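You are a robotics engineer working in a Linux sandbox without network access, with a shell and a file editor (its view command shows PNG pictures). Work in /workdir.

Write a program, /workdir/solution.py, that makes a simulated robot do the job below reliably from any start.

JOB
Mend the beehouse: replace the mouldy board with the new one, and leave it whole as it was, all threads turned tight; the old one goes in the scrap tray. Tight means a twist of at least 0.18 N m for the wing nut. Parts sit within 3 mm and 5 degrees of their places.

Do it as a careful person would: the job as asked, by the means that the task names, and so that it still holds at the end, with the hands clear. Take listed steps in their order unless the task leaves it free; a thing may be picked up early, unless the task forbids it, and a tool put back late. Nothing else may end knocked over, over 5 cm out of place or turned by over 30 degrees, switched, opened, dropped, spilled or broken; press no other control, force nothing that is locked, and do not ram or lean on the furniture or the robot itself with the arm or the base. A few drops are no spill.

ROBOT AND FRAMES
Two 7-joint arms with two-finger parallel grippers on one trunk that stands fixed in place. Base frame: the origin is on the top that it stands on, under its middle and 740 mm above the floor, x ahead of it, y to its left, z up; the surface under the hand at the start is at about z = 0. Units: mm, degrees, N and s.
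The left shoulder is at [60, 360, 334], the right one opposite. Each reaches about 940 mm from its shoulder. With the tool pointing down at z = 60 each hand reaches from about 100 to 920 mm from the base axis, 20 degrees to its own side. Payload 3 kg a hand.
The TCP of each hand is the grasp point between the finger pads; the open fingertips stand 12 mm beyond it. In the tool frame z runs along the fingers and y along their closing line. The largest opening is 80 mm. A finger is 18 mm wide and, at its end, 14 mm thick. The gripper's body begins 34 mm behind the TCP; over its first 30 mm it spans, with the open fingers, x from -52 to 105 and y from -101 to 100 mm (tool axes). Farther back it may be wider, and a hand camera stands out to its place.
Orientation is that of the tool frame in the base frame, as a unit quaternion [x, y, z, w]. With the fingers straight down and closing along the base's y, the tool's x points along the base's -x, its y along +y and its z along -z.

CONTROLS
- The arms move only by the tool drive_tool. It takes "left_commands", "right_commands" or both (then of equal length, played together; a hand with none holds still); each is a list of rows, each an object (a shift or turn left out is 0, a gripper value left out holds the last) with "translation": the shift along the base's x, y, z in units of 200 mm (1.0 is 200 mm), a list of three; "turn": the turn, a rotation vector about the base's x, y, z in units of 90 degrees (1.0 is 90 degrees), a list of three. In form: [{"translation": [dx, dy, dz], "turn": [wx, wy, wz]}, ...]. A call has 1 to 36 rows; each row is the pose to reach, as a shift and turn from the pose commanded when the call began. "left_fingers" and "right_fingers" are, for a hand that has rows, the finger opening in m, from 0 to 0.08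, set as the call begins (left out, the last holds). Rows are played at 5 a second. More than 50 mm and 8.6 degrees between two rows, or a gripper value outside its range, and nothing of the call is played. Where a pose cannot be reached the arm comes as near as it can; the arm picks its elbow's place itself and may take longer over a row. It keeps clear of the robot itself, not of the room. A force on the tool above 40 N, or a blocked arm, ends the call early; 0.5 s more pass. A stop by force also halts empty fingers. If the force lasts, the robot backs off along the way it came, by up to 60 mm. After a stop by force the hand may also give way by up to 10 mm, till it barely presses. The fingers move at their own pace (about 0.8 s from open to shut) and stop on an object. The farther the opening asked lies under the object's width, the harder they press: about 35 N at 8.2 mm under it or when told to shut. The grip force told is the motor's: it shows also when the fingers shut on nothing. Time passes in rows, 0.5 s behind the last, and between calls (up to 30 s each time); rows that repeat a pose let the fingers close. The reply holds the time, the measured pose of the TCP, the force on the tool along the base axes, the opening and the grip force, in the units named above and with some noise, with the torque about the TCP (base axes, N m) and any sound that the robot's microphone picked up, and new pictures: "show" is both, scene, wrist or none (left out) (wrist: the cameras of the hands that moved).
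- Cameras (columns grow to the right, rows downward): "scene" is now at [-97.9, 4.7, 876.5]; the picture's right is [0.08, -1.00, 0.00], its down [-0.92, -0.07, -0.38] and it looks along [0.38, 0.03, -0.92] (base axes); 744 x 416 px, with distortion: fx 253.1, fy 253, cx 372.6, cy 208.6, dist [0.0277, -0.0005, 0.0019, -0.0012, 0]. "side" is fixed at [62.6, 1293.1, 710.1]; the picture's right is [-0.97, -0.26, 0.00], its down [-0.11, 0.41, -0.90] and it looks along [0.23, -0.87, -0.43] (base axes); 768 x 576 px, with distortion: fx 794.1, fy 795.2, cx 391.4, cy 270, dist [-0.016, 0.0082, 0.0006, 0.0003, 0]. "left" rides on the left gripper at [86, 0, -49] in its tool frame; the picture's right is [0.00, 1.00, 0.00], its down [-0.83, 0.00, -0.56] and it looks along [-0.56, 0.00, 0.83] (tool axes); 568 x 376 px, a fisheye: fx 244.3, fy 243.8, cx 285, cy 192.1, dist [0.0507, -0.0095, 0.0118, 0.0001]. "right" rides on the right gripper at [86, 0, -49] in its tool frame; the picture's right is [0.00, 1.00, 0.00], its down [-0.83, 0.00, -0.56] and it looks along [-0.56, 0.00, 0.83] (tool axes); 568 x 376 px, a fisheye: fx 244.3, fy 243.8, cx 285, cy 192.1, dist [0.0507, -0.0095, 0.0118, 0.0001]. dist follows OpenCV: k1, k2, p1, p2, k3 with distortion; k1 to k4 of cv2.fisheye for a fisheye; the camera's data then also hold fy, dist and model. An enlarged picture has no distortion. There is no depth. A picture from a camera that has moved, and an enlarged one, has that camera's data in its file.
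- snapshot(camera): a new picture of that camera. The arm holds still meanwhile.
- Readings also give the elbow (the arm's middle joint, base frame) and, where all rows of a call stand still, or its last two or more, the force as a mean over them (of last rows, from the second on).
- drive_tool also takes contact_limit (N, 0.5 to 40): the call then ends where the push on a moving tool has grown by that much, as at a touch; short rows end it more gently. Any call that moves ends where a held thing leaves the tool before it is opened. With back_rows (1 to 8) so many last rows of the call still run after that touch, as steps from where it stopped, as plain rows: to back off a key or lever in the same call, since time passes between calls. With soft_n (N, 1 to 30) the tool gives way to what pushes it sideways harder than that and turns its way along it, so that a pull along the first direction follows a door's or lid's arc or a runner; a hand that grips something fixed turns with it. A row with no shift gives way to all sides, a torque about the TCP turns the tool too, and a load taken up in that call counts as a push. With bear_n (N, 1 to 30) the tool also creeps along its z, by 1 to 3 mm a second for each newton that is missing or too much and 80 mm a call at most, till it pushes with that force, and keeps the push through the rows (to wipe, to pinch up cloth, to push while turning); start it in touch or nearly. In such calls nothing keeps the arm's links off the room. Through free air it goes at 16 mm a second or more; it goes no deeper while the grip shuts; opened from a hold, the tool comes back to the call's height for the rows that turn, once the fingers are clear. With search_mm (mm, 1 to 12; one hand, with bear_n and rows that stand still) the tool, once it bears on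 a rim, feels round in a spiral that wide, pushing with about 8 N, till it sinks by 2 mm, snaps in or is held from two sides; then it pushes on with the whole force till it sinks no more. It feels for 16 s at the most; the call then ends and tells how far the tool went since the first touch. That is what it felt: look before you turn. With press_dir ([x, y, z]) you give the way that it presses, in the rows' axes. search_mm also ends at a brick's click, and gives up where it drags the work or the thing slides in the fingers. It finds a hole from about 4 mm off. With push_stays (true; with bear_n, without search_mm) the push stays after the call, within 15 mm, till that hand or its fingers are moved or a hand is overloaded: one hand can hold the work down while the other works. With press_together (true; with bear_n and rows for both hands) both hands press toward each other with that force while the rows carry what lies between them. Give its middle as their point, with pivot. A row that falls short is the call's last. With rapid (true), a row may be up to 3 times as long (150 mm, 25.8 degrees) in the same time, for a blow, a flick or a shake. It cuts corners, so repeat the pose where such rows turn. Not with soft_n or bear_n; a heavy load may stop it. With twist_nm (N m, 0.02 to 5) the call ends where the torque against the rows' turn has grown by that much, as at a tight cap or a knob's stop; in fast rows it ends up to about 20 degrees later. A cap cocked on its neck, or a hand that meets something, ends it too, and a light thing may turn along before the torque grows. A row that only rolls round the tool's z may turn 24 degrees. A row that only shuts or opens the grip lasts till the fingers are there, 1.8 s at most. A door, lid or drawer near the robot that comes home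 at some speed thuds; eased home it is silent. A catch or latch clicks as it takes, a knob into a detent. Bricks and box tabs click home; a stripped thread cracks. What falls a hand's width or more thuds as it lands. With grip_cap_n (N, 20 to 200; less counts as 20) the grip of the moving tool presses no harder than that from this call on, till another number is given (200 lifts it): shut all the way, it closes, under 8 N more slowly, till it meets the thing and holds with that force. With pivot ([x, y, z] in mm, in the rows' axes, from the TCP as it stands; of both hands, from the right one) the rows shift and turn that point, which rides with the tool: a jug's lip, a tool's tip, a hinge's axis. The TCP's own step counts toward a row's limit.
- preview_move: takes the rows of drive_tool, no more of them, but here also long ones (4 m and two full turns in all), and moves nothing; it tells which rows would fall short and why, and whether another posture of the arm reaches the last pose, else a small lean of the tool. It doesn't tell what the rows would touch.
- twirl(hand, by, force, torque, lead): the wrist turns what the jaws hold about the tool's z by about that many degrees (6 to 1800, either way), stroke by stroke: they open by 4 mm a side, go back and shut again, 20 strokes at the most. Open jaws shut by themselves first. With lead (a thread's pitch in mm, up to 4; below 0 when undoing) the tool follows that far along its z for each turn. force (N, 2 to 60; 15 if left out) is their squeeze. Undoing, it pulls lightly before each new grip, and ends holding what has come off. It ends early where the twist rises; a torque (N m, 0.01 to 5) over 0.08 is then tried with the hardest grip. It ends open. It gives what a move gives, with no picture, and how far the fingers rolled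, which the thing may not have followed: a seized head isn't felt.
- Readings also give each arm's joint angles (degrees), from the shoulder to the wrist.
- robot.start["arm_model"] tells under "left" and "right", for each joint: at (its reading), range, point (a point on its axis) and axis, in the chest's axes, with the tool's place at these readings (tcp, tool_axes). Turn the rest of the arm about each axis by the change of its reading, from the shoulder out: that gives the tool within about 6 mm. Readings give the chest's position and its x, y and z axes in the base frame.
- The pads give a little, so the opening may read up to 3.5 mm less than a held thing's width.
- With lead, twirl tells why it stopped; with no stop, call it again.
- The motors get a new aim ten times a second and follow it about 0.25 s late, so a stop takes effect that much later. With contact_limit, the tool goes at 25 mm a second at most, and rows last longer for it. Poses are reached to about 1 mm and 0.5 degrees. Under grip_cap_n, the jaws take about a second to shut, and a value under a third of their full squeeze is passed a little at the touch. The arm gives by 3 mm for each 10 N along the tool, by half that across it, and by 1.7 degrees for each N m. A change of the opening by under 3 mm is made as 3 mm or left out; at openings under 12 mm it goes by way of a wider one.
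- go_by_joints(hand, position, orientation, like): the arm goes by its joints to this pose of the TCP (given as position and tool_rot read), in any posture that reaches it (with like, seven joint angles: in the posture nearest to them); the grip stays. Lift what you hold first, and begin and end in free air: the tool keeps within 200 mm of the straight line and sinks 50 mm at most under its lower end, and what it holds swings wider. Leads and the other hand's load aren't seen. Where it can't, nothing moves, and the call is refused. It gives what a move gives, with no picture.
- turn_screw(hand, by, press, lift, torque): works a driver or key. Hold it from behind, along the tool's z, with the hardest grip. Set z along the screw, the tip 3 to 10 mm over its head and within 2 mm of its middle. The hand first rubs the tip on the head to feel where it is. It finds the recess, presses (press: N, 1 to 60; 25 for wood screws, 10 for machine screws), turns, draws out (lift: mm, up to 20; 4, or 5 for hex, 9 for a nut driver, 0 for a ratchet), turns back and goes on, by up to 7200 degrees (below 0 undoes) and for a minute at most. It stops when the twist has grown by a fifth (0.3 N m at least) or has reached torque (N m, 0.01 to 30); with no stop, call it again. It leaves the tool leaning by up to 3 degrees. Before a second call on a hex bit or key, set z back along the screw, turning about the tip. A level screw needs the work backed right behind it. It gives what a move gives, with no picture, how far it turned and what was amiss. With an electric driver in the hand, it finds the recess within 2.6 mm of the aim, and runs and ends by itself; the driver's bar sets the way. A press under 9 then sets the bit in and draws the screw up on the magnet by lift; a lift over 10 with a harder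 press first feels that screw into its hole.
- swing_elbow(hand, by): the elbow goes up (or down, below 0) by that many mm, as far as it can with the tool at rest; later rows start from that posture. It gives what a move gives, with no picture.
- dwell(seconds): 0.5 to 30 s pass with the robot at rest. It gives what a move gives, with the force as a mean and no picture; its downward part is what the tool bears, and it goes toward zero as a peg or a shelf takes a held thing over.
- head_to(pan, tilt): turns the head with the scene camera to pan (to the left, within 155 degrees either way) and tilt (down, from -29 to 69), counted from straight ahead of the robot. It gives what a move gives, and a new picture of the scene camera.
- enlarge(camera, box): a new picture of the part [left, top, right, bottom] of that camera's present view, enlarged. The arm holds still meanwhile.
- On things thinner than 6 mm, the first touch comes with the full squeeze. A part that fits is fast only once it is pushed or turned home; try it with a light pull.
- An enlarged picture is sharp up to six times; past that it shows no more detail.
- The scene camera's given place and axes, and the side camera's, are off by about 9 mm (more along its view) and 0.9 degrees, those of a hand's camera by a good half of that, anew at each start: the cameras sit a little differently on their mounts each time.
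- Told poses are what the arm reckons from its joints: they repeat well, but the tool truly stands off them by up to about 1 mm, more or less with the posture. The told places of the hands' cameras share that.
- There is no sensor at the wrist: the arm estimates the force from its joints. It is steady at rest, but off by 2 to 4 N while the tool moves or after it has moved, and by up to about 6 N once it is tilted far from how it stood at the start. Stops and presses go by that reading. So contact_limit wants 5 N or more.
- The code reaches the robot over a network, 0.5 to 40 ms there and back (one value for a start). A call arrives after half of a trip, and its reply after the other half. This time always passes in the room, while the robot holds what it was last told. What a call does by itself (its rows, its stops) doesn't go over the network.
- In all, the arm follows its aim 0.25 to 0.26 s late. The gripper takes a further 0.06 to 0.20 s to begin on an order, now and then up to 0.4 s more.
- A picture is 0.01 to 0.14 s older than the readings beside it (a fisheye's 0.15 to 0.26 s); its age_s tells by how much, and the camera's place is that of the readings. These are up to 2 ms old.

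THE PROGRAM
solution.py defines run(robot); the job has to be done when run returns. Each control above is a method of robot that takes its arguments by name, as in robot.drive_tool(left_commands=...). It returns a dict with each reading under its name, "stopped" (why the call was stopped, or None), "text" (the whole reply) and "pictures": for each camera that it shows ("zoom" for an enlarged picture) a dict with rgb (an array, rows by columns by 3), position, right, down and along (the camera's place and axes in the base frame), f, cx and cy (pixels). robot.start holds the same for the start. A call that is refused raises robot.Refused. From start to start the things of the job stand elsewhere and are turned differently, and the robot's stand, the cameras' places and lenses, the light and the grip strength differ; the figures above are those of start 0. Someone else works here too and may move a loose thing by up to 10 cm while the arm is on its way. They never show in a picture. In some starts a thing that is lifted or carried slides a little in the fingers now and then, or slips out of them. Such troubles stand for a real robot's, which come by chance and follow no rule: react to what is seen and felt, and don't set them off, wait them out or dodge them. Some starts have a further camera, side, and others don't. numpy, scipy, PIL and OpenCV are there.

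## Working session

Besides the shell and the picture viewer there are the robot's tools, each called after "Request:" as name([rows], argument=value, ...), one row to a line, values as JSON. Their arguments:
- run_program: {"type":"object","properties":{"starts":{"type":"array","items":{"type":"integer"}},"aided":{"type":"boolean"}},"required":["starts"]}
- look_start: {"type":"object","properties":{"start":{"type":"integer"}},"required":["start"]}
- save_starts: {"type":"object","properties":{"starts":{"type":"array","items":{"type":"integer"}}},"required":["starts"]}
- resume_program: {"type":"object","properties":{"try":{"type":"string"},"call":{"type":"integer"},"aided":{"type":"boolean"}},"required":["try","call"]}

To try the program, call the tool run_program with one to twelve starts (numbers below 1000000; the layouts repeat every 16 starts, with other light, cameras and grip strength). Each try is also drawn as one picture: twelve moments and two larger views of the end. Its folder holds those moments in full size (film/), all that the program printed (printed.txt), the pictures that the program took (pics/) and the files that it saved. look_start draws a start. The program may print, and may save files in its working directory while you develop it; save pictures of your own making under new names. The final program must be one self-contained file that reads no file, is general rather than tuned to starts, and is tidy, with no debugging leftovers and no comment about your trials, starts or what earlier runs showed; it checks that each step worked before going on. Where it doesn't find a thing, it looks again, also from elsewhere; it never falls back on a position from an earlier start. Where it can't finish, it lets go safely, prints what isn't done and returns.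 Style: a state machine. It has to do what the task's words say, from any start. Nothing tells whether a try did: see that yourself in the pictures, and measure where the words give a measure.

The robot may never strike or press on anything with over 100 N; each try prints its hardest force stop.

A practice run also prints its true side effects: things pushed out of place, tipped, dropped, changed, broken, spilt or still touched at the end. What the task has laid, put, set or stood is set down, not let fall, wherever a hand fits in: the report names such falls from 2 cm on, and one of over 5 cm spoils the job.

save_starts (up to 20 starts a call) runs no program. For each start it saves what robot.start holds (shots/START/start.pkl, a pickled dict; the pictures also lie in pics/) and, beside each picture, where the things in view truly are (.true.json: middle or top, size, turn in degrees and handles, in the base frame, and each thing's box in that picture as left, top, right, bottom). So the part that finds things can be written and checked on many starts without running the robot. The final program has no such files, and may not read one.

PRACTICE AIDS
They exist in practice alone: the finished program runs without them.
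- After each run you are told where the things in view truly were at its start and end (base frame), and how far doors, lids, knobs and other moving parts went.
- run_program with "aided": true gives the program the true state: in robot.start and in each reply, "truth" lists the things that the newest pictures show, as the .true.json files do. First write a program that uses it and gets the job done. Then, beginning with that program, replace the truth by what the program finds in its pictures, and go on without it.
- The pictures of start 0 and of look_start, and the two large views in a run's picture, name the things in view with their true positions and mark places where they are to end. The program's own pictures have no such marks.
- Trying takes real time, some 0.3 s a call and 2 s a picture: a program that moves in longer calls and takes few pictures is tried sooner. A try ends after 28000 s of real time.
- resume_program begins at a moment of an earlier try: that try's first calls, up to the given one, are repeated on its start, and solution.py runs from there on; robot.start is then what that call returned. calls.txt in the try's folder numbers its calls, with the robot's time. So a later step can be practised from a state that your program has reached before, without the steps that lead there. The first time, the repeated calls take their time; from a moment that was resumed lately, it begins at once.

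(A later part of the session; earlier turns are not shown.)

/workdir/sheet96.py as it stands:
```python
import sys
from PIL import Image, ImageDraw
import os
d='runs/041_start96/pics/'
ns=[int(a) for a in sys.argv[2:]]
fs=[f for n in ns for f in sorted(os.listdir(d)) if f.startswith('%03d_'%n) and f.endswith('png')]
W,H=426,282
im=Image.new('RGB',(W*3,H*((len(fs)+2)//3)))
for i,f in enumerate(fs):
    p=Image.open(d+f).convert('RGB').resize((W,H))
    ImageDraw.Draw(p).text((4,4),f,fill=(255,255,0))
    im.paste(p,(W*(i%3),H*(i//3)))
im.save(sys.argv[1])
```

View /workdir/s96a.png

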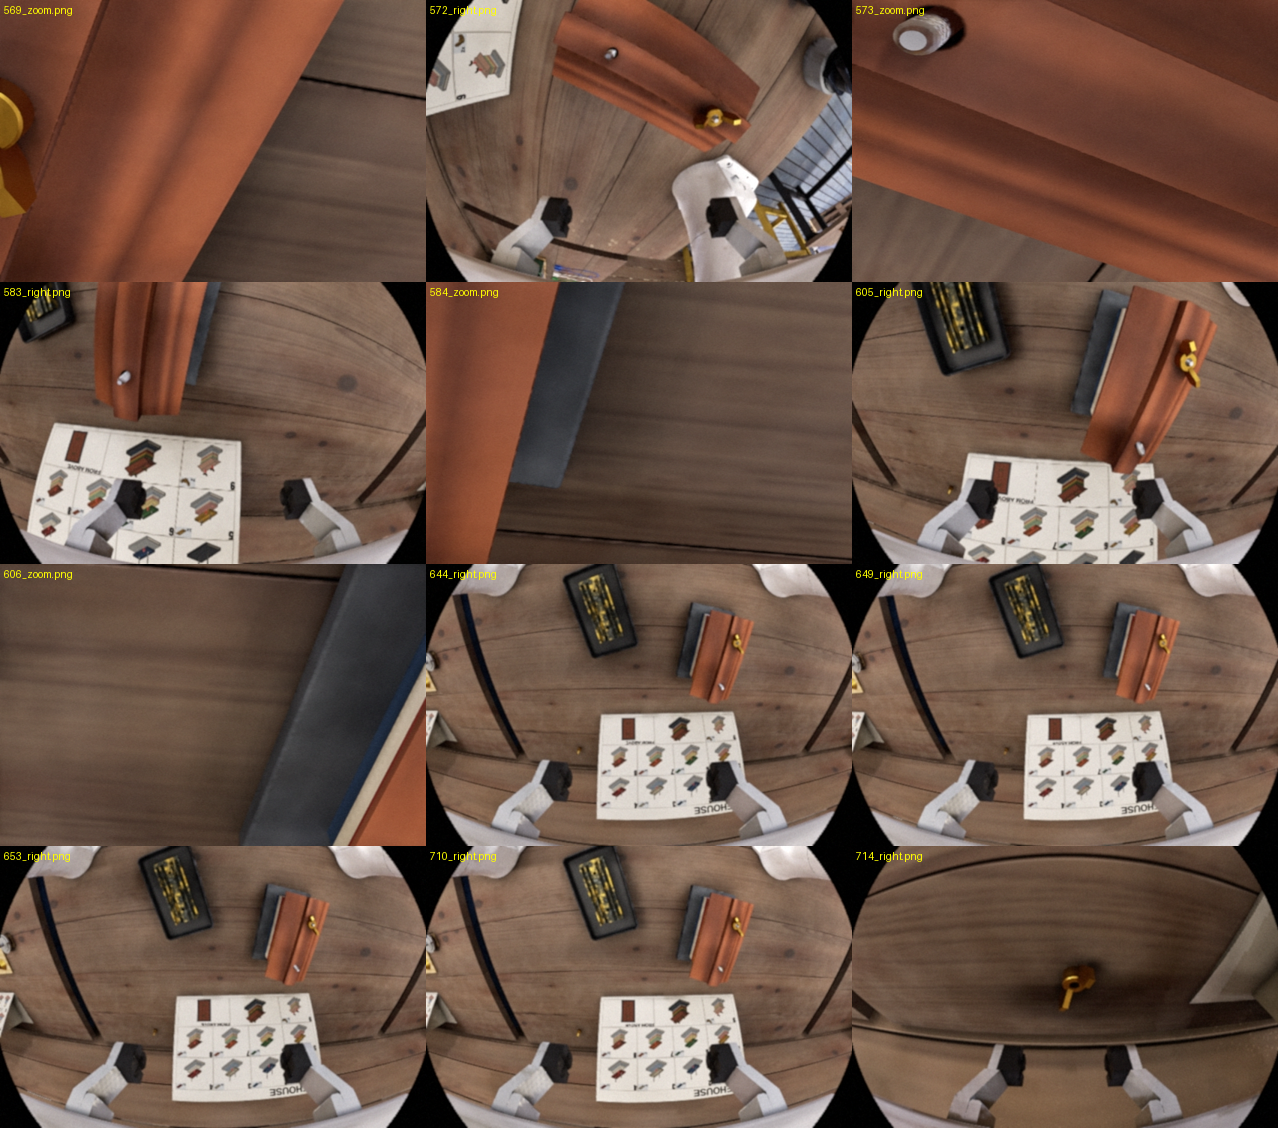

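```bash
cd /workdir && ls runs/041_start96/pics | grep png | head -120 | tr '\n' ' '; python sheet96.py s96b.png 495 501 505 518 714 723 727 735 740 744 748 753; sed -n '1370,1650p' solution.py
```

```text
000_left.png 000_right.png 000_scene.png 000_side.png 007_zoom.png 008_right.png 012_right.png 015_right.png 032_zoom.png 033_left.png 038_left.png 044_left.png 049_left.png 053_left.png 061_right.png 064_right.png 1001_right.png 1003_right.png 1005_right.png 1007_right.png 1009_right.png 1011_right.png 1013_right.png 1015_right.png 1017_right.png 1019_right.png 1021_right.png 1023_right.png 1025_right.png 1027_right.png 1029_right.png 1031_right.png 1033_right.png 1035_right.png 1038_right.png 1040_right.png 1042_right.png 1045_right.png 1047_right.png 1049_right.png 1051_right.png 1053_right.png 1055_right.png 1057_right.png 1059_right.png 1061_right.png 1063_right.png 1065_right.png 1067_right.png 1069_right.png 106_right.png 1071_right.png 1073_right.png 1075_right.png 1077_right.png 1079_right.png 1081_right.png 1084_right.png 1086_right.png 1088_right.png 1090_right.png 1092_right.png 1094_right.png 1096_right.png 1098_right.png 109_right.png 1100_right.png 1102_right.png 1104_right.png 1106_right.png 1108_right.png 1110_right.png 1112_right.png 1114_right.png 1116_right.png 1118_right.png 1120_right.png 1122_right.png 1124_right.png 1126_right.png 1128_right.png 1130_right.png 1132_right.png 1135_right.png 1138_right.png 113_right.png 1146_right.png 1149_right.png 1152_right.png 116_right.png 120_right.png 160_right.png 165_right.png 168_right.png 171_right.png 177_right.png 180_right.png 183_right.png 187_right.png 190_right.png 195_right.png 199_right.png 202_right.png 205_right.png 208_right.png 214_right.png 217_right.png 220_right.png 224_right.png 227_right.png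 232_right.png 236_right.png 239_right.png 242_right.png 246_right.png 252_right.png 255_right.png 258_right.png 263_right.png 267_right.png     def check_hold(self, arm):
        """Looks how the held part now lies between the fingers."""
        part, view = arm.held, arm.look()
        if abs(arm.gap - arm.width) < 4:
            if part.shape is NUT:
                return view
            for reach in (7, 16):
                pose, share = fit_in_hand(view, part.shape, part.pose, reach)
                if share > .55:
                    part.set(pose, arm)
                    return view
        raise Mishap(f'the {part.name} has slipped', part)

    def let_go(self, arm, part, rise):
        arm.held = None
        arm.move(arm.in_reach(raised(arm.aim, rise)), gap=OPENINGS[part.shape], pace=15)
        return arm.look()

    def lower(self, arm, place):
        """Lowers the held part until it touches. Returns how far above the place it then is."""
        part = arm.held
        goal = arm.in_reach(raised(place, -6) @ inv(part.offset), 0)
        for _ in range(2):
            height = arm.feel(goal, 7) - 6
            if height < 2.5:
                break
        return height

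    def setting(self, arm, place):
        """The tool's pose that sets the held part down at the place, as nearly level as the hand can lean.

        A board that lies on its face is stood on its end for a better grip, if the hand can lean so far.
        """
        offset, shape = arm.held.offset, arm.held.shape
        pose = eased(place @ inv(offset)) @ offset
        if shape is NUT and tilt(pose) > 1:
            pose = grip(yaw=heading(place @ inv(offset)), lean=nut_lean(inv(offset))[0]) @ offset
        elif tilt(pose) > 90:
            ends = (place @ frame(turn=(0, way, 0)) for way in (90, -90))
            pose = next((end for end in ends if tilt(end @ inv(offset)) > 119), place @ OVERTURNED)
        pose[:3, 3] += place[:3, 3] - carry(pose, shape.middle)
        return at_height(pose, place[2, 3] - (shape.skin @ pose[2, :3]).min()) @ inv(offset)

    def bring(self, arm, places, tray=None):
        """Carries the held part to above the first of the places that suits, and returns that place; or None."""
        part = arm.held
        for place in islice(places, 240):
            goal = self.setting(arm, place)
            pose = goal @ part.offset
            regrips = (self.suits(hand, regrip, OPENINGS[part.shape], [part], 4)
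                       for hand in (arm, self.other(arm)) for regrip in self.grips(hand, part, pose, True)[:2])
            if tilt(pose) > 45 and (tray or not any(regrips)):
                continue
            rows = self.plan(arm, [arm.in_reach(goal) if tray else goal], arm.gap, [tray])[1]
            if rows:
                arm.play(rows)
                return place

    def set_down(self, arm, place, blind=False):
        """Lowers the held part to the place under it, lets go and looks how it has come to lie."""
        part = arm.held
        pose = self.setting(arm, place) @ part.offset
        if self.lower(arm, pose) > 9 and not blind:
            raise Mishap(f'something lies under the {part.name}')
        self.bench.lay(part, pose if tilt(pose) > 80 else place)
        view = self.let_go(arm, part, HOVER)
        if tilt(pose) > ASKEW or not self.bench.spot(view, part):
            self.locate(part)

    def discard(self, arm):
        """Lays the held part in the tray. False if the hand cannot bring it there as it is held."""
        tray = self.bench.tray
        for _ in range(4):
            before = tray.pose
            place = self.bring(arm, self.turns(arm, raised(before, TRAY_FLOOR)), tray)
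            if place is None:
                return False
            if not self.bench.track(self.check_hold(arm), tray):
                break
            if close(before, tray.pose, 4, 3):
                self.set_down(arm, tray.pose @ inv(before) @ place)
                return True
        raise Mishap('the scrap tray is not where it was', tray)

    def turns(self, arm, place):
        """The place either way round, first as it suits the wrist better."""
        return sorted((place, place @ flat(yaw=180)), key=lambda pose: abs(arm.roll(pose @ inv(arm.held.offset))))

    def places(self, arm, part, margin):
        """Where this arm may lay a part so that the right hand can take it again, not in the way of the new board."""
        new = self.bench.new
        stuck = new is not part and new.carrier is None and not self.takes(self.right, new, new.pose)
        for place in self.bench.free_places(part, {arm, self.right}, margin, [new] * stuck):
            if self.takes(self.right, part, place) and (arm is self.right or self.takes(arm, part, place, True)):
                yield place

    def reserve(self, parts):
        """Shares out the bench among parts that will be laid aside, with as wide a margin as all of them can have."""
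        for margin in MARGINS:
            reserved = self.bench.reserved = {}
            for part in parts:
                for place in islice(self.places(self.left if part is self.bench.new else self.right, part, margin), 1):
                    reserved[part] = place
            if len(reserved) == len(parts):
                return

    def park(self, arm, blind=False):
        """Lays the held part aside: at its reserved place if that is still free, else at any other."""
        bench, part = self.bench, arm.held

        def choices():
            if part in bench.reserved and bench.room(part.shape, bench.reserved[part], [part]) > 10:
                yield bench.reserved[part]
            for margin in MARGINS:
                yield from islice(self.places(arm, part, margin), 0, 40, 4)
            bench.reserved.clear()
            yield from islice(self.places(arm, part, MARGINS[-1]), 0, 100, 10)
            yield from bench.free_places(part, [arm], MARGINS[-1])

        place = self.bring(arm, (pose for choice in choices() for pose in self.turns(arm, choice)))
        if place is None:
            raise Mishap(f'there is no place for the {part.name}')
        if not blind:
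            self.check_hold(arm)
        bench.reserved.pop(part, None)
        self.set_down(arm, place, blind)

    def takes(self, arm, part, pose, odd=False):
        """Whether the hand could take the part, with ease, if it lay at this pose."""
        return any(apart(goal, frame(self.other(arm).shoulder)) > 225 and arm.reaches(raised(goal, HOVER), 15)
                   and self.suits(arm, goal, OPENINGS[part.shape], [part], 15)
                   for goal in self.grips(arm, part, pose, odd))

    def handicap(self, arm, part):
        """How ill suited an arm is to take a part anyhow: by the best grip that it has, and by how far off it is."""
        goals = (goal for goal in self.grips(arm, part, part.pose, True)
                 if self.suits(arm, goal, OPENINGS[part.shape], [part]))
        awkward = next((awkwardness(part.shape, part.pose, goal) for goal in goals), np.inf)
        return awkward + apart(part.pose, frame(arm.shoulder)) / 25

    def relay(self, part):
        """Takes a part anyhow and lays it anew, the mouldy board in the tray. False if no hand can get at it."""
        for arm in sorted((self.left, self.right), key=lambda arm: self.handicap(arm, part)):
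            if self.plan_grip(arm, part, True)[1]:
                self.take(arm, part, True)
                if not (part is self.bench.mouldy and self.discard(arm)):
                    self.park(arm)
                return True
        return False

    def ready(self, part):
        """Lays a part anew until the right hand can take it as it should be held, or it is scrapped."""
        for _ in range(4):
            if part.carrier is self.bench.house or self.bench.is_scrapped(part) or self.plan_grip(self.right, part)[1]:
                return
            if not self.relay(part):
                self.drag(part)

    def thread(self):
        """Lowers the part in the right hand over the rods to its place. False if it has to be gripped anew first."""
        arm, bench = self.right, self.bench
        part, house = arm.held, bench.house

        def over(place, y=0):
            return at_height(flat(y=y) @ place, ROD_TOP + (20 if y else 9)) @ inv(part.offset)

        for _ in range(4):
            homes = (part.home @ flat(yaw=yaw) for yaw in range(0, 360, 30 if part.shape is NUT else 360))
            home = min(homes, key=lambda way: abs(heading(over(house.pose @ way))))
            self.travel(arm, over(house.pose @ home, -ASIDE[part.shape]))
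            if not bench.spot(self.check_hold(arm), house):
                raise Mishap('the beehouse is not where it was', house)
            place = house.pose @ home
            self.travel(arm, raised(over(place), 15))
            view = self.check_hold(arm)
            if part.shape is NUT:
                place = bench.on_rod(view, place)
            if not self.suits(arm, place @ inv(part.offset), arm.gap, bench.stack()):
                return False
            arm.move(over(place), pace=6)
            height = self.lower(arm, place)
            if height < min(9, ROD_TOP - 2.5 - place[2, 3]):
                part.set(place, house)
                if not bench.sits(self.let_go(arm, part, HOVER), part):
                    raise Mishap(f'the {part.name} does not sit on the rods', part)
                return True
            arm.move(raised(over(place), 12), pace=8)
        return False

    def clear(self, arm):
        """Draws the hand up out of the work and lays aside what it holds. Returns a part that has got away."""
        part, lost = arm.held, None
        if self.goal is not None:
            self.troubled.append(self.goal)
            self.goal = None
        if part and arm.gap < 2.5:
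            part.set(flat(*part.pose[:2, 3], 0, heading(part.pose)))
            arm.held, lost = None, part
        arm.raise_elbow()
        if arm.aim[2, 3] < CRUISE - 5:
            gap = 0 if arm.held or arm.gap < 2.5 else min(arm.gap + 12, 80)
            with suppress(Mishap):
                arm.move(arm.in_reach(at_height(arm.aim, CRUISE)), gap=gap, pace=10)
        if arm.held:
            try:
                self.check_hold(arm)
            except Mishap:
                if arm.gap < 2.5:
                    return self.clear(arm)
                self.park(arm, blind=True)
            else:
                self.park(arm)
        return lost

    def withdraw(self):
        """Lets go of what is held, at worst on whatever lies under it, and takes both hands out of the way."""
        for arm in (self.right, self.left):
            with suppress(Mishap, arm.robot.Refused):
                self.clear(arm)
            with suppress(Mishap, arm.robot.Refused):
                if arm.held:
                    arm.feel(at_height(arm.aim, 0), 7)
                    arm.held.set(arm.held.pose)
                    self.let_go(arm, arm.held, HOVER)
                self.travel(arm, arm.rest)

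    def lanes(self, part):
        """The free ways, as rows of shifts, along which a part can slide to where a hand takes it; shortest first."""
        others, skin = [box for thing in self.bench.things([part]) for box in thing.blocks()], part.skin()
        least, upper = np.clip(distance(others, skin).min() - 2, 0, 12), face_up(part)
        level = flat(*upper[:2, 3], 0, heading(upper)) @ inv(upper) @ part.pose
        for shift in sorted(grid(steps(210, 30), steps(210, 30), [0]), key=norm):
            lane, end = [frame(shift * share) for share in np.linspace(1 / 6, 1, 6)], frame(TRAIL * shift) @ level
            rooms = (distance(others, carry(step, skin)).min() for step in lane[0 if least > 2 else 2:])
            if norm(shift) > 55 and end[0, 3] > 150 and min(rooms) >= max(least, 2):
                if self.takes(self.right, part, end, tilt(end) > 90) or self.takes(self.left, part, end, True):
                    yield lane

    def drag(self, part):
        """Draws a part that no hand can grip into the open, with the shut fingertips on its top."""
        upper, spots = face_up(part), [(0, .5), (0, -.5), *grid((.7, -.7), (0, .5, -.5))]
        tops = carry(upper, [(*spot, 1) for spot in spots] * np.array([*part.shape.half, part.shape.height]))
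        tops[:, 2] += 12 + 12 * np.sin(np.radians(tilt(upper)))
        touches = [(arm, arm.in_reach(grip(*top, heading(upper) + yaw), 12))
                   for arm in (self.right, self.left) for yaw in range(0, 360, 20) for top in tops]
        touches = [(arm, goal) for arm, goal in touches if goal[2, 2] < -.8 and self.suits(arm, goal, 0, [part])]
        touches.sort(key=lambda touch: (touch[1][2, 2].round(1), abs(touch[0].roll(touch[1]))))

        def leads(goal, shift):
            ahead, aside = flat(yaw=-np.degrees(np.arctan2(*shift[1::-1])))[:2, :3] @ (goal - upper)[:3, 3]
            return ahead > 0 and abs(aside) < 30

        pulls = ((arm, goal, lane) for lane in islice(self.lanes(part), 15) for arm, goal in touches
                 if leads(goal, lane[-1][:3, 3]) and all(self.suits(arm, step @ goal, 0, [part]) for step in lane))
        for arm, goal, lane in islice(pulls, 25):
            rows = self.plan(arm, [goal], 0, [part])[1]
            if rows and arm.can(rows + [goal] + [step @ goal for step in lane]):
                return self.draw(arm, part, goal, rows, lane[-1][:3, 3])
        raise Mishap(f'no hand can get at the {part.name}', part)

    def draw(self, arm, part, goal, rows, shift):
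        """Does one such pull. A part that is propped up is pressed deeper, since it sinks on the way."""
        before, slope = part.pose, tilt(face_up(part))
        arm.play(rows, 0)
        if not self.bench.spot(arm.look(), part):
            raise Mishap(f'the {part.name} is not where it was', part)
        if apart(before, part.pose) > 8:
            return
        arm.move(raised(goal, 14), pace=12, settle=0)
        if arm.feel(raised(goal, -10), 6) > 2:
            pressed = raised(arm.aim, -1.8 - min(slope / 12, 2))
            arm.move(pressed, frame(shift) @ pressed, pace=2.5)
            part.set(frame(TRAIL * shift) @ part.pose)
        arm.move(arm.in_reach(raised(arm.aim, 60)), pace=15)
        (self.find if tilt(part.pose) < 1 else self.locate)(part)


# ---------------------------------------------------------------- wing nuts

PITCH, TIGHT = 1.0, .18
```

View /workdir/s96b.png

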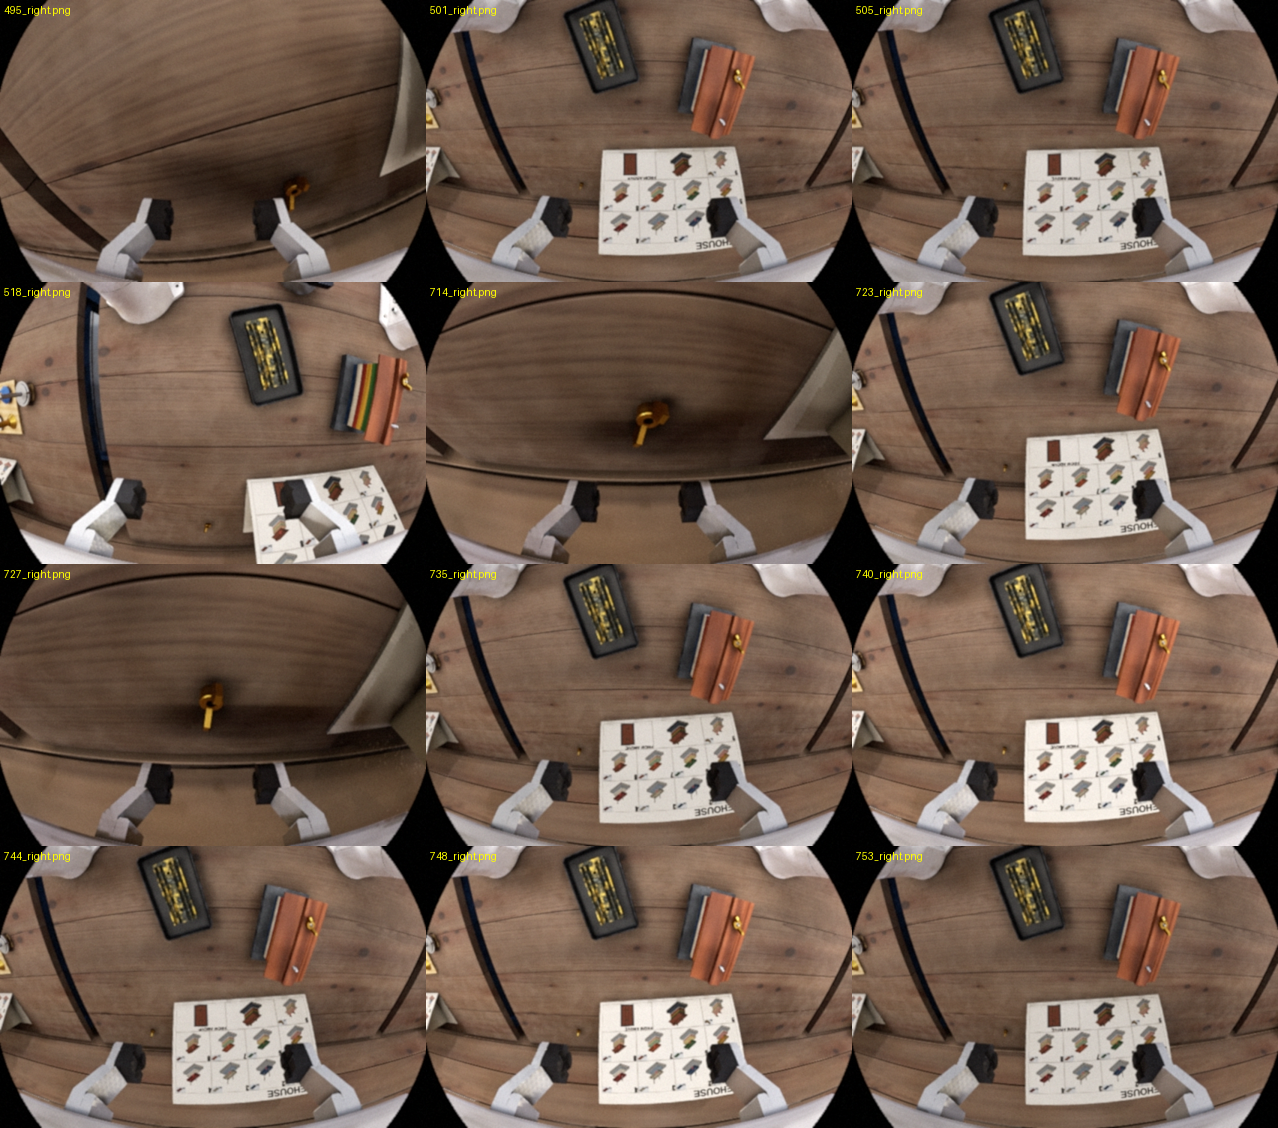

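```bash
cd /workdir && sed -n '770,1236p' solution.py
```

```text
BOARDS, NUT_SEAT, NUT_START = 6, 148, 154.5
WALL, BENCH_END = 715, -395  # the working room ends here, ahead and to the right
ASKEW = 8  # a part that leans more than this does not lie on its base
RIBBED = 4  # the grooved face of a board shows more ribbing than this, its underside less
BLOTCHED = .009  # along a mouldy board, the product of the changes in hue and in brightness exceeds this
SPOTS = grid(np.arange(150, WALL, 15), np.arange(BENCH_END, 340, 15), [0])


class Bench:
    """What stands on the bench, kept up to date from pictures."""

    def __init__(self):
        self.house, self.trunk = Thing('beehouse', FOOT), Thing('robot', TRUNK)
        self.tray, self.leaflet = Thing('scrap tray', TRAY, BLACK), Thing('leaflet', LEAFLET, WHITE)
        self.new = Thing('new board', BOARD, YELLOW)
        self.boards = [Thing(f'board {n + 1}', BOARD, home=flat(z=FOOT_TOP + 16 * n)) for n in range(BOARDS)]
        self.roof = Thing('roof', ROOF, TERRACOTTA, home=flat(z=FOOT_TOP + 16 * BOARDS))
        self.nuts = [Thing(f'{name} wing nut', NUT, BRASS, home=flat(x, 0, NUT_START))
                     for name, x in (('near', -ROD_X), ('far', ROD_X))]
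        self.trunk.set(flat())
        for part in self.boards + [self.roof]:
            part.carrier, part.offset = self.house, part.home
        for nut in self.nuts:
            nut.carrier, nut.offset = self.house, at_height(nut.home, NUT_SEAT)
        self.bare, self.reserved, self.mouldy = np.zeros(len(SPOTS), bool), {}, None

    def things(self, but=()):
        """The things whose place is known."""
        things = [self.trunk, self.leaflet, self.tray, self.house, self.new, self.roof] + self.boards + self.nuts
        return [thing for thing in things if thing not in but and thing.offset is not None
                and (thing.carrier is not self.house or self.house.offset is not None)]

    def stack(self):
        return [part for part in self.boards + [self.new, self.roof] if part.carrier is self.house]

    def in_place(self, part):
        return part.carrier is self.house and close(part.offset, part.home, 3, 5)

    def is_scrapped(self, part):
        return part is self.mouldy and part.carrier is self.tray

    def top(self):
        """The uppermost of the parts that are stacked on the rods."""
        return max(self.stack(), key=lambda part: part.offset[2, 3], default=self.house)

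    def screens(self, view, but=()):
        """All that may hide something in this view."""
        return own_blocks(view) + [box for thing in self.things(but) for box in thing.blocks()]

    def note_bare(self, view):
        """Marks the spots at which the view shows bare bench top."""
        tints = np.abs(view.sample(cv2.medianBlur(view.tints, 5), view.pixels(SPOTS)))
        self.bare |= view.sees(SPOTS, self.screens(view)) & (tints < (.13, .13, .8)).all(1)

    def edges(self, view, thing):
        return np.vstack([part.edges(view.eye) for part in ([thing, self.top()] if thing is self.house else [thing])])

    def match(self, view, thing, reach):
        """Shifts a thing to where the view shows its edges. Returns how well edges and colour agree, 0 to 1."""
        swing = 90 if thing.shape is NUT else 6
        shift, share = align(view, self.edges(view, thing), thing.pose, reach, swing, self.screens(view))
        thing.set(shift @ thing.pose, thing.carrier)
        part = self.top() if thing is self.house else thing
        face = carry(part.pose, part.shape.inside)
        face = face[view.sees(face, self.screens(view, [part]))]
        if len(face) > 8 and part.colours:
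            colour = likeness(view.sample(view.tints, view.pixels(face)), part.colours).mean()
            share = (share + .15 * (colour > .92)) * (colour > .2)
        return share

    def track(self, view, thing, reach=8):
        """Corrects the pose of a thing that is about where it was, or slid lengthwise. False if it isn't there."""
        if tilt(thing.pose) > 1:
            silhouette = self.silhouette(view, thing, carry(thing.pose, thing.shape.middle))
            pose, share = fit_outline([silhouette], thing.shape, [thing.pose], (4, 4, 0, 0, 0, 6))
            if share > .75:
                thing.set(pose, thing.carrier)
            common, either = silhouette.overlap(thing.blocks())
            return common > .22 * either
        before = thing.offset
        share, best = self.match(view, thing, reach), thing.offset
        slide = lengthwise(view, self.edges(view, thing), thing.pose, self.screens(view))
        if thing.shape is not NUT and abs(slide) > 3:
            thing.offset = best @ flat(slide)
            share, best = max((share, best), (self.match(view, thing, 4) - .05, thing.offset), key=lambda fit: fit[0])
        thing.offset = best if share > .55 else before
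        if share > .55 and thing.shape is BOARD and closed_end(view, thing.pose, self.screens(view)) < -.2:
            thing.offset = best @ flat(yaw=180)
            self.match(view, thing, reach)
        return share > .55

    def colour_maps(self, view, thing):
        """How well each pixel has the thing's colour, and which pixels belong to other things that may have it too."""
        colours = (self.top() if thing is self.house else thing).colours

        def alike(other):
            if other.colours and other is not self.leaflet:
                return likeness(np.array(other.colours), colours).max() > .15
            return other is self.leaflet or other.shape is BOARD

        known = np.zeros(view.image.shape[:2], bool)
        for other in sorted(self.things([thing, thing.carrier]), key=Thing.bottom):
            if other.carrier is not thing and (alike(other) or other.carrier is self.house):
                known[view.covered(other.blocks())] = alike(other)
        match = likeness(view.tints, colours)
        if thing is self.mouldy:
            blotch = int(12 * view.picture['f'] / view.eye[2]) | 1
            match = cv2.morphologyEx(cv2.blur(match, (3, 3)), cv2.MORPH_CLOSE, np.ones((blotch, blotch), np.uint8))
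        return match, known

    def silhouette(self, view, part, centre):
        match, known = self.colour_maps(view, part)
        return Silhouette(view, match, known, centre, 1.3 * part.shape.radius, self.screens(view, [part]))

    def patches(self, view, part):
        """Where the view shows patches like the part, on the bench or on top of the house; the nearest first."""
        match, known = self.colour_maps(view, part)
        xs, ys = np.arange(0, WALL + 60, 2), np.arange(BENCH_END - 60, 760, 2)
        points = grid(xs, ys, [10])
        uv = view.pixels(points)
        shown = (view.sample(match * ~known, uv) > .5) & view.frames(uv)
        labels = cv2.connectedComponents(shown.reshape(len(xs), -1).astype(np.uint8))[1].ravel()
        sizes = np.bincount(labels) / np.prod(part.shape.half)
        places = [points[labels == label].mean(0) for label in np.flatnonzero((sizes > .25) & (sizes < 4))]
        aloft = [place + (view.eye - place) * (ROD_TOP - 10) / (view.eye[2] - 10) for place in places]
        places += [place for place in aloft if apart(frame(place), self.house.pose) < 90]
        return sorted(places, key=lambda place: apart(frame(place), part.pose))

    def pin_down(self, views, part, place):
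        """Finds how a part lies from its outline in several views, the first of which shows it over `place`."""
        shape, eye = part.shape, views[0].eye
        disc = grid(*[steps(shape.radius, shape.radius / 6)] * 2, [0])
        ray = (eye - place) / (eye - place)[2]
        layers = np.array([place + ray * (z - place[2]) + disc for z in range(4, 190, 3)])
        votes = sum(view.sample(match * ~known, view.pixels(layers))
                    for view in views for match, known in [self.colour_maps(view, part)]) ** 3 + 1e-9
        level = votes.sum(1).argmax()
        centre = np.average(layers[level], 0, votes[level])
        starts = [flat(*centre, yaw) @ frame(turn=(roll, 0, 0)) @ frame(turn=(0, pitch, 0)) @ frame(-shape.middle)
                  for yaw, roll, pitch in grid(range(0, 360, 20), range(0, 181, 30), (-50, -25, 0, 25, 50, 90))]
        silhouettes = [self.silhouette(view, part, centre) for view in views[-3:]]
        pose, share = fit_outline(silhouettes, shape, starts, [shape.radius / 7] * 3 + [15] * 3)
        if share < .6 or max(silhouette.evidence(moved(pose, shape.blocks)) for silhouette in silhouettes) < .35:
            return self.spot(views[-1], part)
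        if shape is BOARD:
            pose = max(pose, pose @ OVERTURNED, key=lambda way: max(
                filter(None, (ribbing(view, way, self.screens(view, [part])) for view in views)), default=RIBBED))
        propped = shape is not NUT and pose[2, 3] > 6
        pose = pose if tilt(pose) > (3 if propped else ASKEW) else flat(*pose[:3, 3], heading(pose))
        self.lay(part, raised(pose, -self.fall(part, pose)))
        self.track(views[-1], part)
        return True

    def fall(self, part, pose):
        """How far a part at this pose is above the bench top, or above what else lies under its lowest points."""
        skin = carry(pose, part.shape.skin)
        bottom, blocks = skin[:, 2].min(), [box for thing in self.things([part]) for box in thing.blocks()]
        feet = skin[skin[:, 2] < bottom + 3]
        drops = np.arange(-3, min(bottom - 1, 12), .5)
        touches = (drop for drop in drops if distance(blocks, feet - (0, 0, drop)).min() < .3)
        return next(touches, bottom if bottom < 14 else 0)

    def lay(self, thing, pose):
        """Notes a loose thing at a pose, or on the tray's floor if that is about where it is."""
        thing.set(pose)
        level = min(tilt(pose), 180 - tilt(pose)) < ASKEW
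        if level and thing is not self.tray and self.tray.offset is not None and thing.bottom() < 2 * TRAY_FLOOR:
            if (np.abs(carry(inv(self.tray.pose), pose[:3, 3])[:2]) < TRAY.half).all():
                thing.set(raised(pose, TRAY_FLOOR - thing.bottom()), self.tray)

    def spot(self, view, thing):
        """Finds the thing in the view: where it was, or else wherever its colour shows."""
        if thing.offset is not None and self.track(view, thing):
            return True
        sought = self.top() if thing is self.house else thing
        rise = sought.offset[2, 3] if thing is self.house else 0
        step = {NUT: 3, LEAFLET: 12}.get(sought.shape, 6)
        places = grid(np.arange(0, WALL, step), np.arange(BENCH_END - 60, 720, step), [rise])
        own = [thing] + [part for part in self.things() if part.carrier is thing]
        match, known = self.colour_maps(view, thing)
        pose, score = seek(view, match * ~known, sought.shape, places, self.screens(view, own),
                           steps(45, 3) if thing is self.leaflet else None)
        if score < .4:
            return False
        before = thing.carrier, thing.offset
        if thing.offset is not None and abs(wrap(heading(pose) - heading(thing.pose))) > 90:
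            pose = pose @ flat(yaw=180)
        self.lay(thing, at_height(pose, 0))
        twins = [other for other in self.nuts if other is not thing and thing.shape is NUT]
        if self.track(view, thing, 2 * step) and all(differ(thing.pose, twin.pose)[0] > 12 for twin in twins):
            return True
        thing.carrier, thing.offset = before
        return False

    def on_rod(self, view, place):
        """The place, shifted to the tip of the rod that the view shows there."""
        foot, eye = frame((*place[:2, 3], 0)), view.eye - place[:3, 3]
        edges = np.vstack([circle(0, 0, ROD_TOP, 1.65, 16), flanks(0, 3, NUT_SEAT + 1, ROD_TOP - 4, eye, .7)])
        shift, share = align(view, carried(foot, edges), foot, 3, 0, own_blocks(view))
        return frame((shift @ foot - foot)[:3, 3] * (share > .6)) @ place

    def sits(self, view, part):
        """Whether the view shows the part lying flat on the rods. Notes it if a board lies the other way round."""
        if part.shape is NUT:
            return self.track(view, part, 4)
        if not self.track(view, self.house):
            return False
        if part.shape is BOARD and closed_end(view, part.pose, self.screens(view)) < -.5:
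            part.offset = part.offset @ flat(yaw=180)
        pose, share = fit_in_hand(view, part.shape, part.pose, 6)
        return share > .55 and close(pose, part.pose, 3.5, 2)

    def examine(self, view, board):
        """Learns the top board's colour, whether it is blotched with mould, and which way the boards face."""
        along = partial(strip, view, board.pose, self.screens(view))
        tints, before, after = (view.sample(view.tints, along(steps(5, 2.5), shift)) for shift in (0, -4, 4))
        change = np.abs(before - after)
        if np.median(norm(change[:, :2], axis=1)) * np.median(change[:, 2]) > BLOTCHED:
            yellow, olive, _ = np.array_split(tints[np.argsort(tints[:, 1])], 3)
            board.colours = [np.median(blotches, 0) * (1, 1, 0) for blotches in (yellow, olive)]
            self.mouldy = self.mouldy or board
            return
        board.colours = [np.median(tints, 0) * (1, 1, 0)]
        if np.median(view.sample(view.picture['rgb'], along([0])).max(1)) > 245:  # glare: the grooves tell more
            board.colours.append(np.median(view.sample(view.tints, along([-22, -11, 11, 22])), 0) * (1, 1, 0))
        if closed_end(view, board.pose, self.screens(view)) < -.2:
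            for part in self.stack():
                part.offset = part.home = part.home @ flat(yaw=180)

    def clearances(self, arm, poses, gap, but=(), laden=True):
        """For each pose of the arm's tool, the room that is left to the things, the wall and the bench top."""
        points = np.vstack([thing.skin() for thing in self.things([arm.held, *but])])
        rooms = []
        for pose in poses:
            blocks = arm.blocks(pose, gap, laden)
            near = points[norm(points - carry(pose, (0, 0, -100)), axis=1) < 260]
            extents = np.array([np.abs(middle[:3, :3]) @ half * (1, 0, -1) + middle[:3, 3] for middle, half in blocks])
            rooms.append(min(distance(blocks, near).min(initial=WALL - extents[:, 0].max()), extents[6:10, 2].min()))
        return np.array(rooms)

    def room(self, shape, pose, but=()):
        """How far a shape at this pose, and the fingers that hold it, would be from the things, seen from above."""
        points = np.vstack([thing.skin() for thing in self.things(but)])
        return cKDTree(points[:, :2]).query(carry(pose, shape.claim)[:, :2])[0].min()

    def elbow_room(self, part, spots):
        """How far these spots for a part are from tall things, seen from above. The house counts with its roof on."""
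        roof = carry(self.house.pose @ self.roof.home, ROOF.skin)
        points = np.vstack([thing.skin() for thing in self.things([part])] + [roof])
        return cKDTree(points[points[:, 2] > 40, :2]).query(spots)[0]

    def lies_well(self, part):
        """Whether a part rests on its base, in the open and in no other's place; or is a board in the tray."""
        if part.carrier is self.tray:
            return part is self.mouldy or (part.shape is BOARD and tilt(part.pose) < ASKEW)
        claim = cKDTree(carry(part.pose, part.shape.claim))
        rooms = [claim.query(carry(place, other.shape.claim))[0].min() - 5
                 for other, place in self.reserved.items() if other is not part]
        rooms += [self.room(part.shape, part.pose, [part]), self.elbow_room(part, part.pose[:2, 3]) - 48]
        return tilt(part.pose) < ASKEW and part.bottom() < 1 and min(rooms) > 5

    def free_places(self, part, arms, margin, avoid=()):
        """Poses on the bare bench with this margin round the part and the fingers; the least wasteful first."""
        things = self.things([part])
        taken = [(thing, thing.pose) for thing in things] + list(self.reserved.items())
        claims = [carry(pose, thing.shape.claim) for thing, pose in taken if thing is not part]
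        points = np.vstack([thing.skin() for thing in things] + claims)
        crowd, spots = cKDTree(points[:, :2]), SPOTS[:, :2]
        usable = (crowd.query(spots)[0] > part.shape.half[1] + margin) & (self.elbow_room(part, spots) > 60)
        for arm in arms:
            usable &= np.abs(norm(spots - arm.shoulder[:2], axis=1) - 525) < 250
        for thing in avoid:
            usable &= norm(spots - thing.pose[:2, 3], axis=1) > 300
        spots = spots[usable]
        cost = norm(spots - part.pose[:2, 3], axis=1) / 20
        places = []
        for yaw in range(0, 180, 15):
            covered = spots[:, None] + carry(flat(yaw=yaw), part.shape.claim)[:, :2]
            edge = np.minimum(WALL - covered[..., 0], covered[..., 1] - BENCH_END + margin)
            room = np.minimum(crowd.query(covered, distance_upper_bound=150)[0], np.minimum(edge, 150))
            fits = room.min(1) > margin
            bare = self.bare[cKDTree(SPOTS[:, :2]).query(covered[fits])[1]].mean(1)
            costs = (cost + room.mean(1))[fits] + 300 * np.maximum(.9 - bare, 0)
            places += [(c, *spot, 0, yaw) for c, spot in zip(costs, spots[fits])]
        return (flat(*place[1:]) for place in sorted(places))


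# ---------------------------------------------------------------- handling

CRUISE, HOVER, MARGINS = 230, 45, (30, 22, 14)
TRAIL = .85  # the share of the fingertips' way that a dragged part follows

# For each shape: the tool's usual pose on it, the opening with which to come and go,
# and how far beside the rods it is held for the camera to see past it.
# A board is held off its middle, so that the rods pass on either side of the hand's body.
HOLDS = {BOARD: grip(-12.7, 0, 14), ROOF: grip(0, 0, 32), NUT: grip(0, 0, 14)}
OPENINGS = {BOARD: 69, ROOF: 60, NUT: 46}
ASIDE = {BOARD: 80, ROOF: 105, NUT: 30}
# Postures of the left arm at rest: ready for work, and with its wide shoulder joint turned out of the right hand's way.
READY, TUCKED = [-55, 0, 0, 90, 0, 90, 0], [55, 0, -110, 90, 0, 90, 0]


def odd_grips(shape, pose):
    """Every tool pose in which a part at this pose can be held well enough to lay it down anew."""
    def over(x, y, floor, yaw, lean):
        return grip(x, y, floor + 12.4 * np.cos(np.radians(lean)) + 9 * abs(np.sin(np.radians(lean))), yaw, lean)

    leans = 0, 12, 24, 34, 42, -9, -18
    if shape is ROOF:
        holds = [over(along, 0, 19, 0, lean) for lean in leans for along in (0, 25, -25, 70, -70)]
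    elif shape is BOARD:
        alongs = -12.7, 15, -40, 40, -62, 62
        holds = [over(along, 0, floor, 0, lean) for lean in leans for along in alongs for floor in (1.5, 10)]
        holds += [frame((0, 0, 8), (90, 0, 0)) @ over(0, 0, 12, yaw, lean) for lean in leans for yaw in (0, 180)]
        holds += [OVERTURNED @ over(62, 0, floor, 0, lean) for lean in (42, 34, 24) for floor in (1.5, 6)]
    else:
        holds = [over(0, 0, 1.5, yaw, lean) for lean in leans for yaw in (0, 25, -25)]
    grips = [pose @ flat(yaw=yaw) @ hold for hold in holds for yaw in (0, 180)]
    if shape is NUT:
        middle, tips = carry(pose, [NUT.middle, (0, 0, 15)])[:, :2]
        floor = carry(pose, NUT.skin)[:, 2].min() + 1.5
        grips += [over(*tips, floor, wings(pose) + yaw, lean) for lean in leans[1:] for yaw in (90, -90)]
        grips += [over(*middle, floor, wings(pose) + yaw, lean) for lean in leans for yaw in range(0, 360, 20)]
    fingertips = grid((-9, 9), steps(OPENINGS[shape] / 2 + 13, OPENINGS[shape] + 26), [12])
    return [goal for goal in grips if tilt(goal) > 125 and carry(goal, fingertips)[:, 2].min() > 0]


def eased(pose):
    """The tool pose, leant back so far that the hand clears a level top."""
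    x, y = pose[2, :2]
    excess = 180 - tilt(pose) - (45 if x > 2 * abs(y) else 18)
    return pose @ frame(turn=np.array([y, -x, 0]) / np.hypot(x, y) * excess) if excess > 0 else pose


def nut_lean(hold):
    """The lean at which to set down a nut that is held so, and how far that leaves it from standing.

    If it cannot be brought to rock onto its base, it is laid on the side of its hub.
    From there a grip on the tips of its wings stands it up.
    """
    leans = np.radians(np.arange(-20, 53, 2))
    tilts = np.degrees(np.arccos(np.clip(hold[2, 0] * np.sin(leans) - hold[2, 2] * np.cos(leans), -1, 1)))
    flaws = np.where(tilts < 30, tilts, 60 + np.abs(tilts - 90))
    return np.degrees(leans[flaws.argmin()]), flaws.min()


def wings(pose):
    """The direction of a nut's wings, seen from above."""
    return np.degrees(np.arctan2(pose[1, 0], pose[0, 0]))


def awkwardness(shape, pose, goal):
    """How badly a grip serves to set a part on its base. A nut is best held square to its wings and its axis."""
    hold = inv(pose) @ goal
    if shape is NUT:
        return 1.5 * nut_lean(hold)[1] + 5 * abs(wrap(heading(goal) - wings(pose), 90)) + 60 * abs(hold[2, 1])
    return np.abs(hold[:3, 3] - shape.middle) @ (.2, .2, 3) + 3 * differ(hold, eased(hold))[1]


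def face_up(part):
    """The part's pose; for a board that lies on its face, as if it were the right way up."""
    return part.pose @ OVERTURNED if part.shape is BOARD and tilt(part.pose) > 90 else part.pose


def girth(part, tool):
    """How wide a part is between the pads."""
    points = carry(inv(tool), part.skin())
    return np.ptp(points[(np.abs(points[:, 0]) < 10) & (points[:, 2] < 13), 1])


class Hands:
    """Looking, taking and setting down, with one arm at work and the other at rest."""

    def __init__(self, robot, bench):
        self.bench = bench
        self.right = Arm(robot, 'right', grip(300, -600, 520))
        self.left = Arm(robot, 'left', flat(60, 360, 0, 55) @ grip(560, 0, 520))
        self.lookouts = {self.right: grip(330, -200, 330, 0, 20), self.left: grip(330, 480, 400, 0, 20)}
        self.working, self.goal, self.troubled = None, None, []

    def other(self, arm):
        return self.left if arm is self.right else self.right

    def use(self, arm):
        """Makes this the arm at work."""
        if arm is not self.working:
            self.travel(self.other(arm), self.other(arm).rest)
            self.left.fold(READY if arm is self.left else TUCKED)
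            self.working = arm
        if arm.tone is NO_TONE:
            self.calibrate(arm)

    def calibrate(self, arm):
        """Finds from the hand's own fingers where its camera sits, and from the bench top how it sees colours."""
        for yaw in (0, 25, -25):
            self.travel(arm, flat(*self.lookouts[arm][:3, 3], yaw) @ grip(lean=20), 80)
            mount, share = mount_from_fingers(arm.look([90, 230, 480, 376]))
            if share > .75:
                arm.mount = mount
                arm.tone = bench_tone(arm.look())
                return
        raise Mishap(f'the {arm.side} camera does not show the fingers clearly')

    def route(self, arm, goal, gap, then=()):
        """Rows to the goal, straight or over the things, whichever leaves more room; None if there is no way."""
        plain, wide = [[]], []
        for height in (CRUISE, CRUISE + 90):
            up, down = ([arm.in_reach(at_height(pose, height))] * bool(pose[2, 3] < height) for pose in (arm.aim, goal))
            first, middle, last = (arm.drawn_in(goal, height + 20, share) for share in (0, .5, 1))
            plain += [up + down, up + [middle] + down]
            wide += [up + [first, last] + down, [first, last] + down]
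        for detours in (plain, wide):
            ways = []
            for poses in (detour + [goal] for detour in detours):
                rooms = self.bench.clearances(arm, arm.path(*poses, pace=14), gap)
                if rooms[-1] > 1 and np.trim_zeros(rooms > 1, 'f').all():
                    ways.append((np.square(np.maximum(28 - rooms, 0)).sum() + len(rooms), poses))
            for _, poses in sorted(ways, key=lambda way: way[0]):
                if arm.can(arm.path(*poses, *then)):
                    return arm.path(*poses) + [goal] * 2

    def travel(self, arm, goal, gap=None):
        if gap is None and close(arm.aim, goal, 1, 1):
            return
        rows = self.route(arm, goal, arm.gap if gap is None else gap)
        if not rows:
            raise Mishap(f'the {arm.side} hand has no free way')
        arm.play(rows, gap)

    def suits(self, arm, goal, gap, but=(), spare=0):
        """Whether the hand can come down to the goal from above."""
        if not arm.reaches(goal, spare):
            return False
        descent = [arm.in_reach(pose, 0) for pose in (goal, goal @ flat(z=-HOVER / 2), raised(goal, HOVER))]
        needed = 1.5 if goal[2, 3] > 40 else 4 + .75 * spare
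        return self.bench.clearances(arm, descent, gap, but, laden=False).min() > needed

    def plan(self, arm, goals, gap, but=()):
        """The first goal that the arm can get to, and the rows that bring it above that goal.

        A goal on the bench that has twice led to a mishap is passed over.
        """
        goals = (goal for goal in goals if goal[2, 3] > 40 or sum(close(goal, bad, 8, 8) for bad in self.troubled) < 2)
        for goal in islice((goal for goal in goals if self.suits(arm, goal, gap, but)), 30):
            self.use(arm)
            rows = self.route(arm, arm.in_reach(raised(goal, HOVER)), gap, [goal @ flat(z=-HOVER / 2), goal])
            if rows:
                self.goal = goal
                return goal, rows
        return None, None

    def grips(self, arm, part, pose, odd=False):
        """Tool poses for holding a part, the handiest first: for the stack, with the camera on the robot's side."""
        def strain(goal):
            return (max(250 - arm.span(raised(goal, HOVER)), 0) + .8 * (180 - tilt(goal)) + abs(arm.roll(goal)) / 12
                    + awkwardness(part.shape, pose, goal))

        def facing(goal):
            return abs(heading(self.bench.house.pose @ part.home @ inv(pose) @ goal))

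        if odd:
            return sorted(odd_grips(part.shape, pose), key=strain)
        usual = (pose @ flat(yaw=yaw) @ HOLDS[part.shape] for yaw in (0, 180) if tilt(pose) < ASKEW)
        return sorted(usual, key=strain if part.shape is NUT or part.home is None else facing)

    def plan_grip(self, arm, part, odd=False):
```

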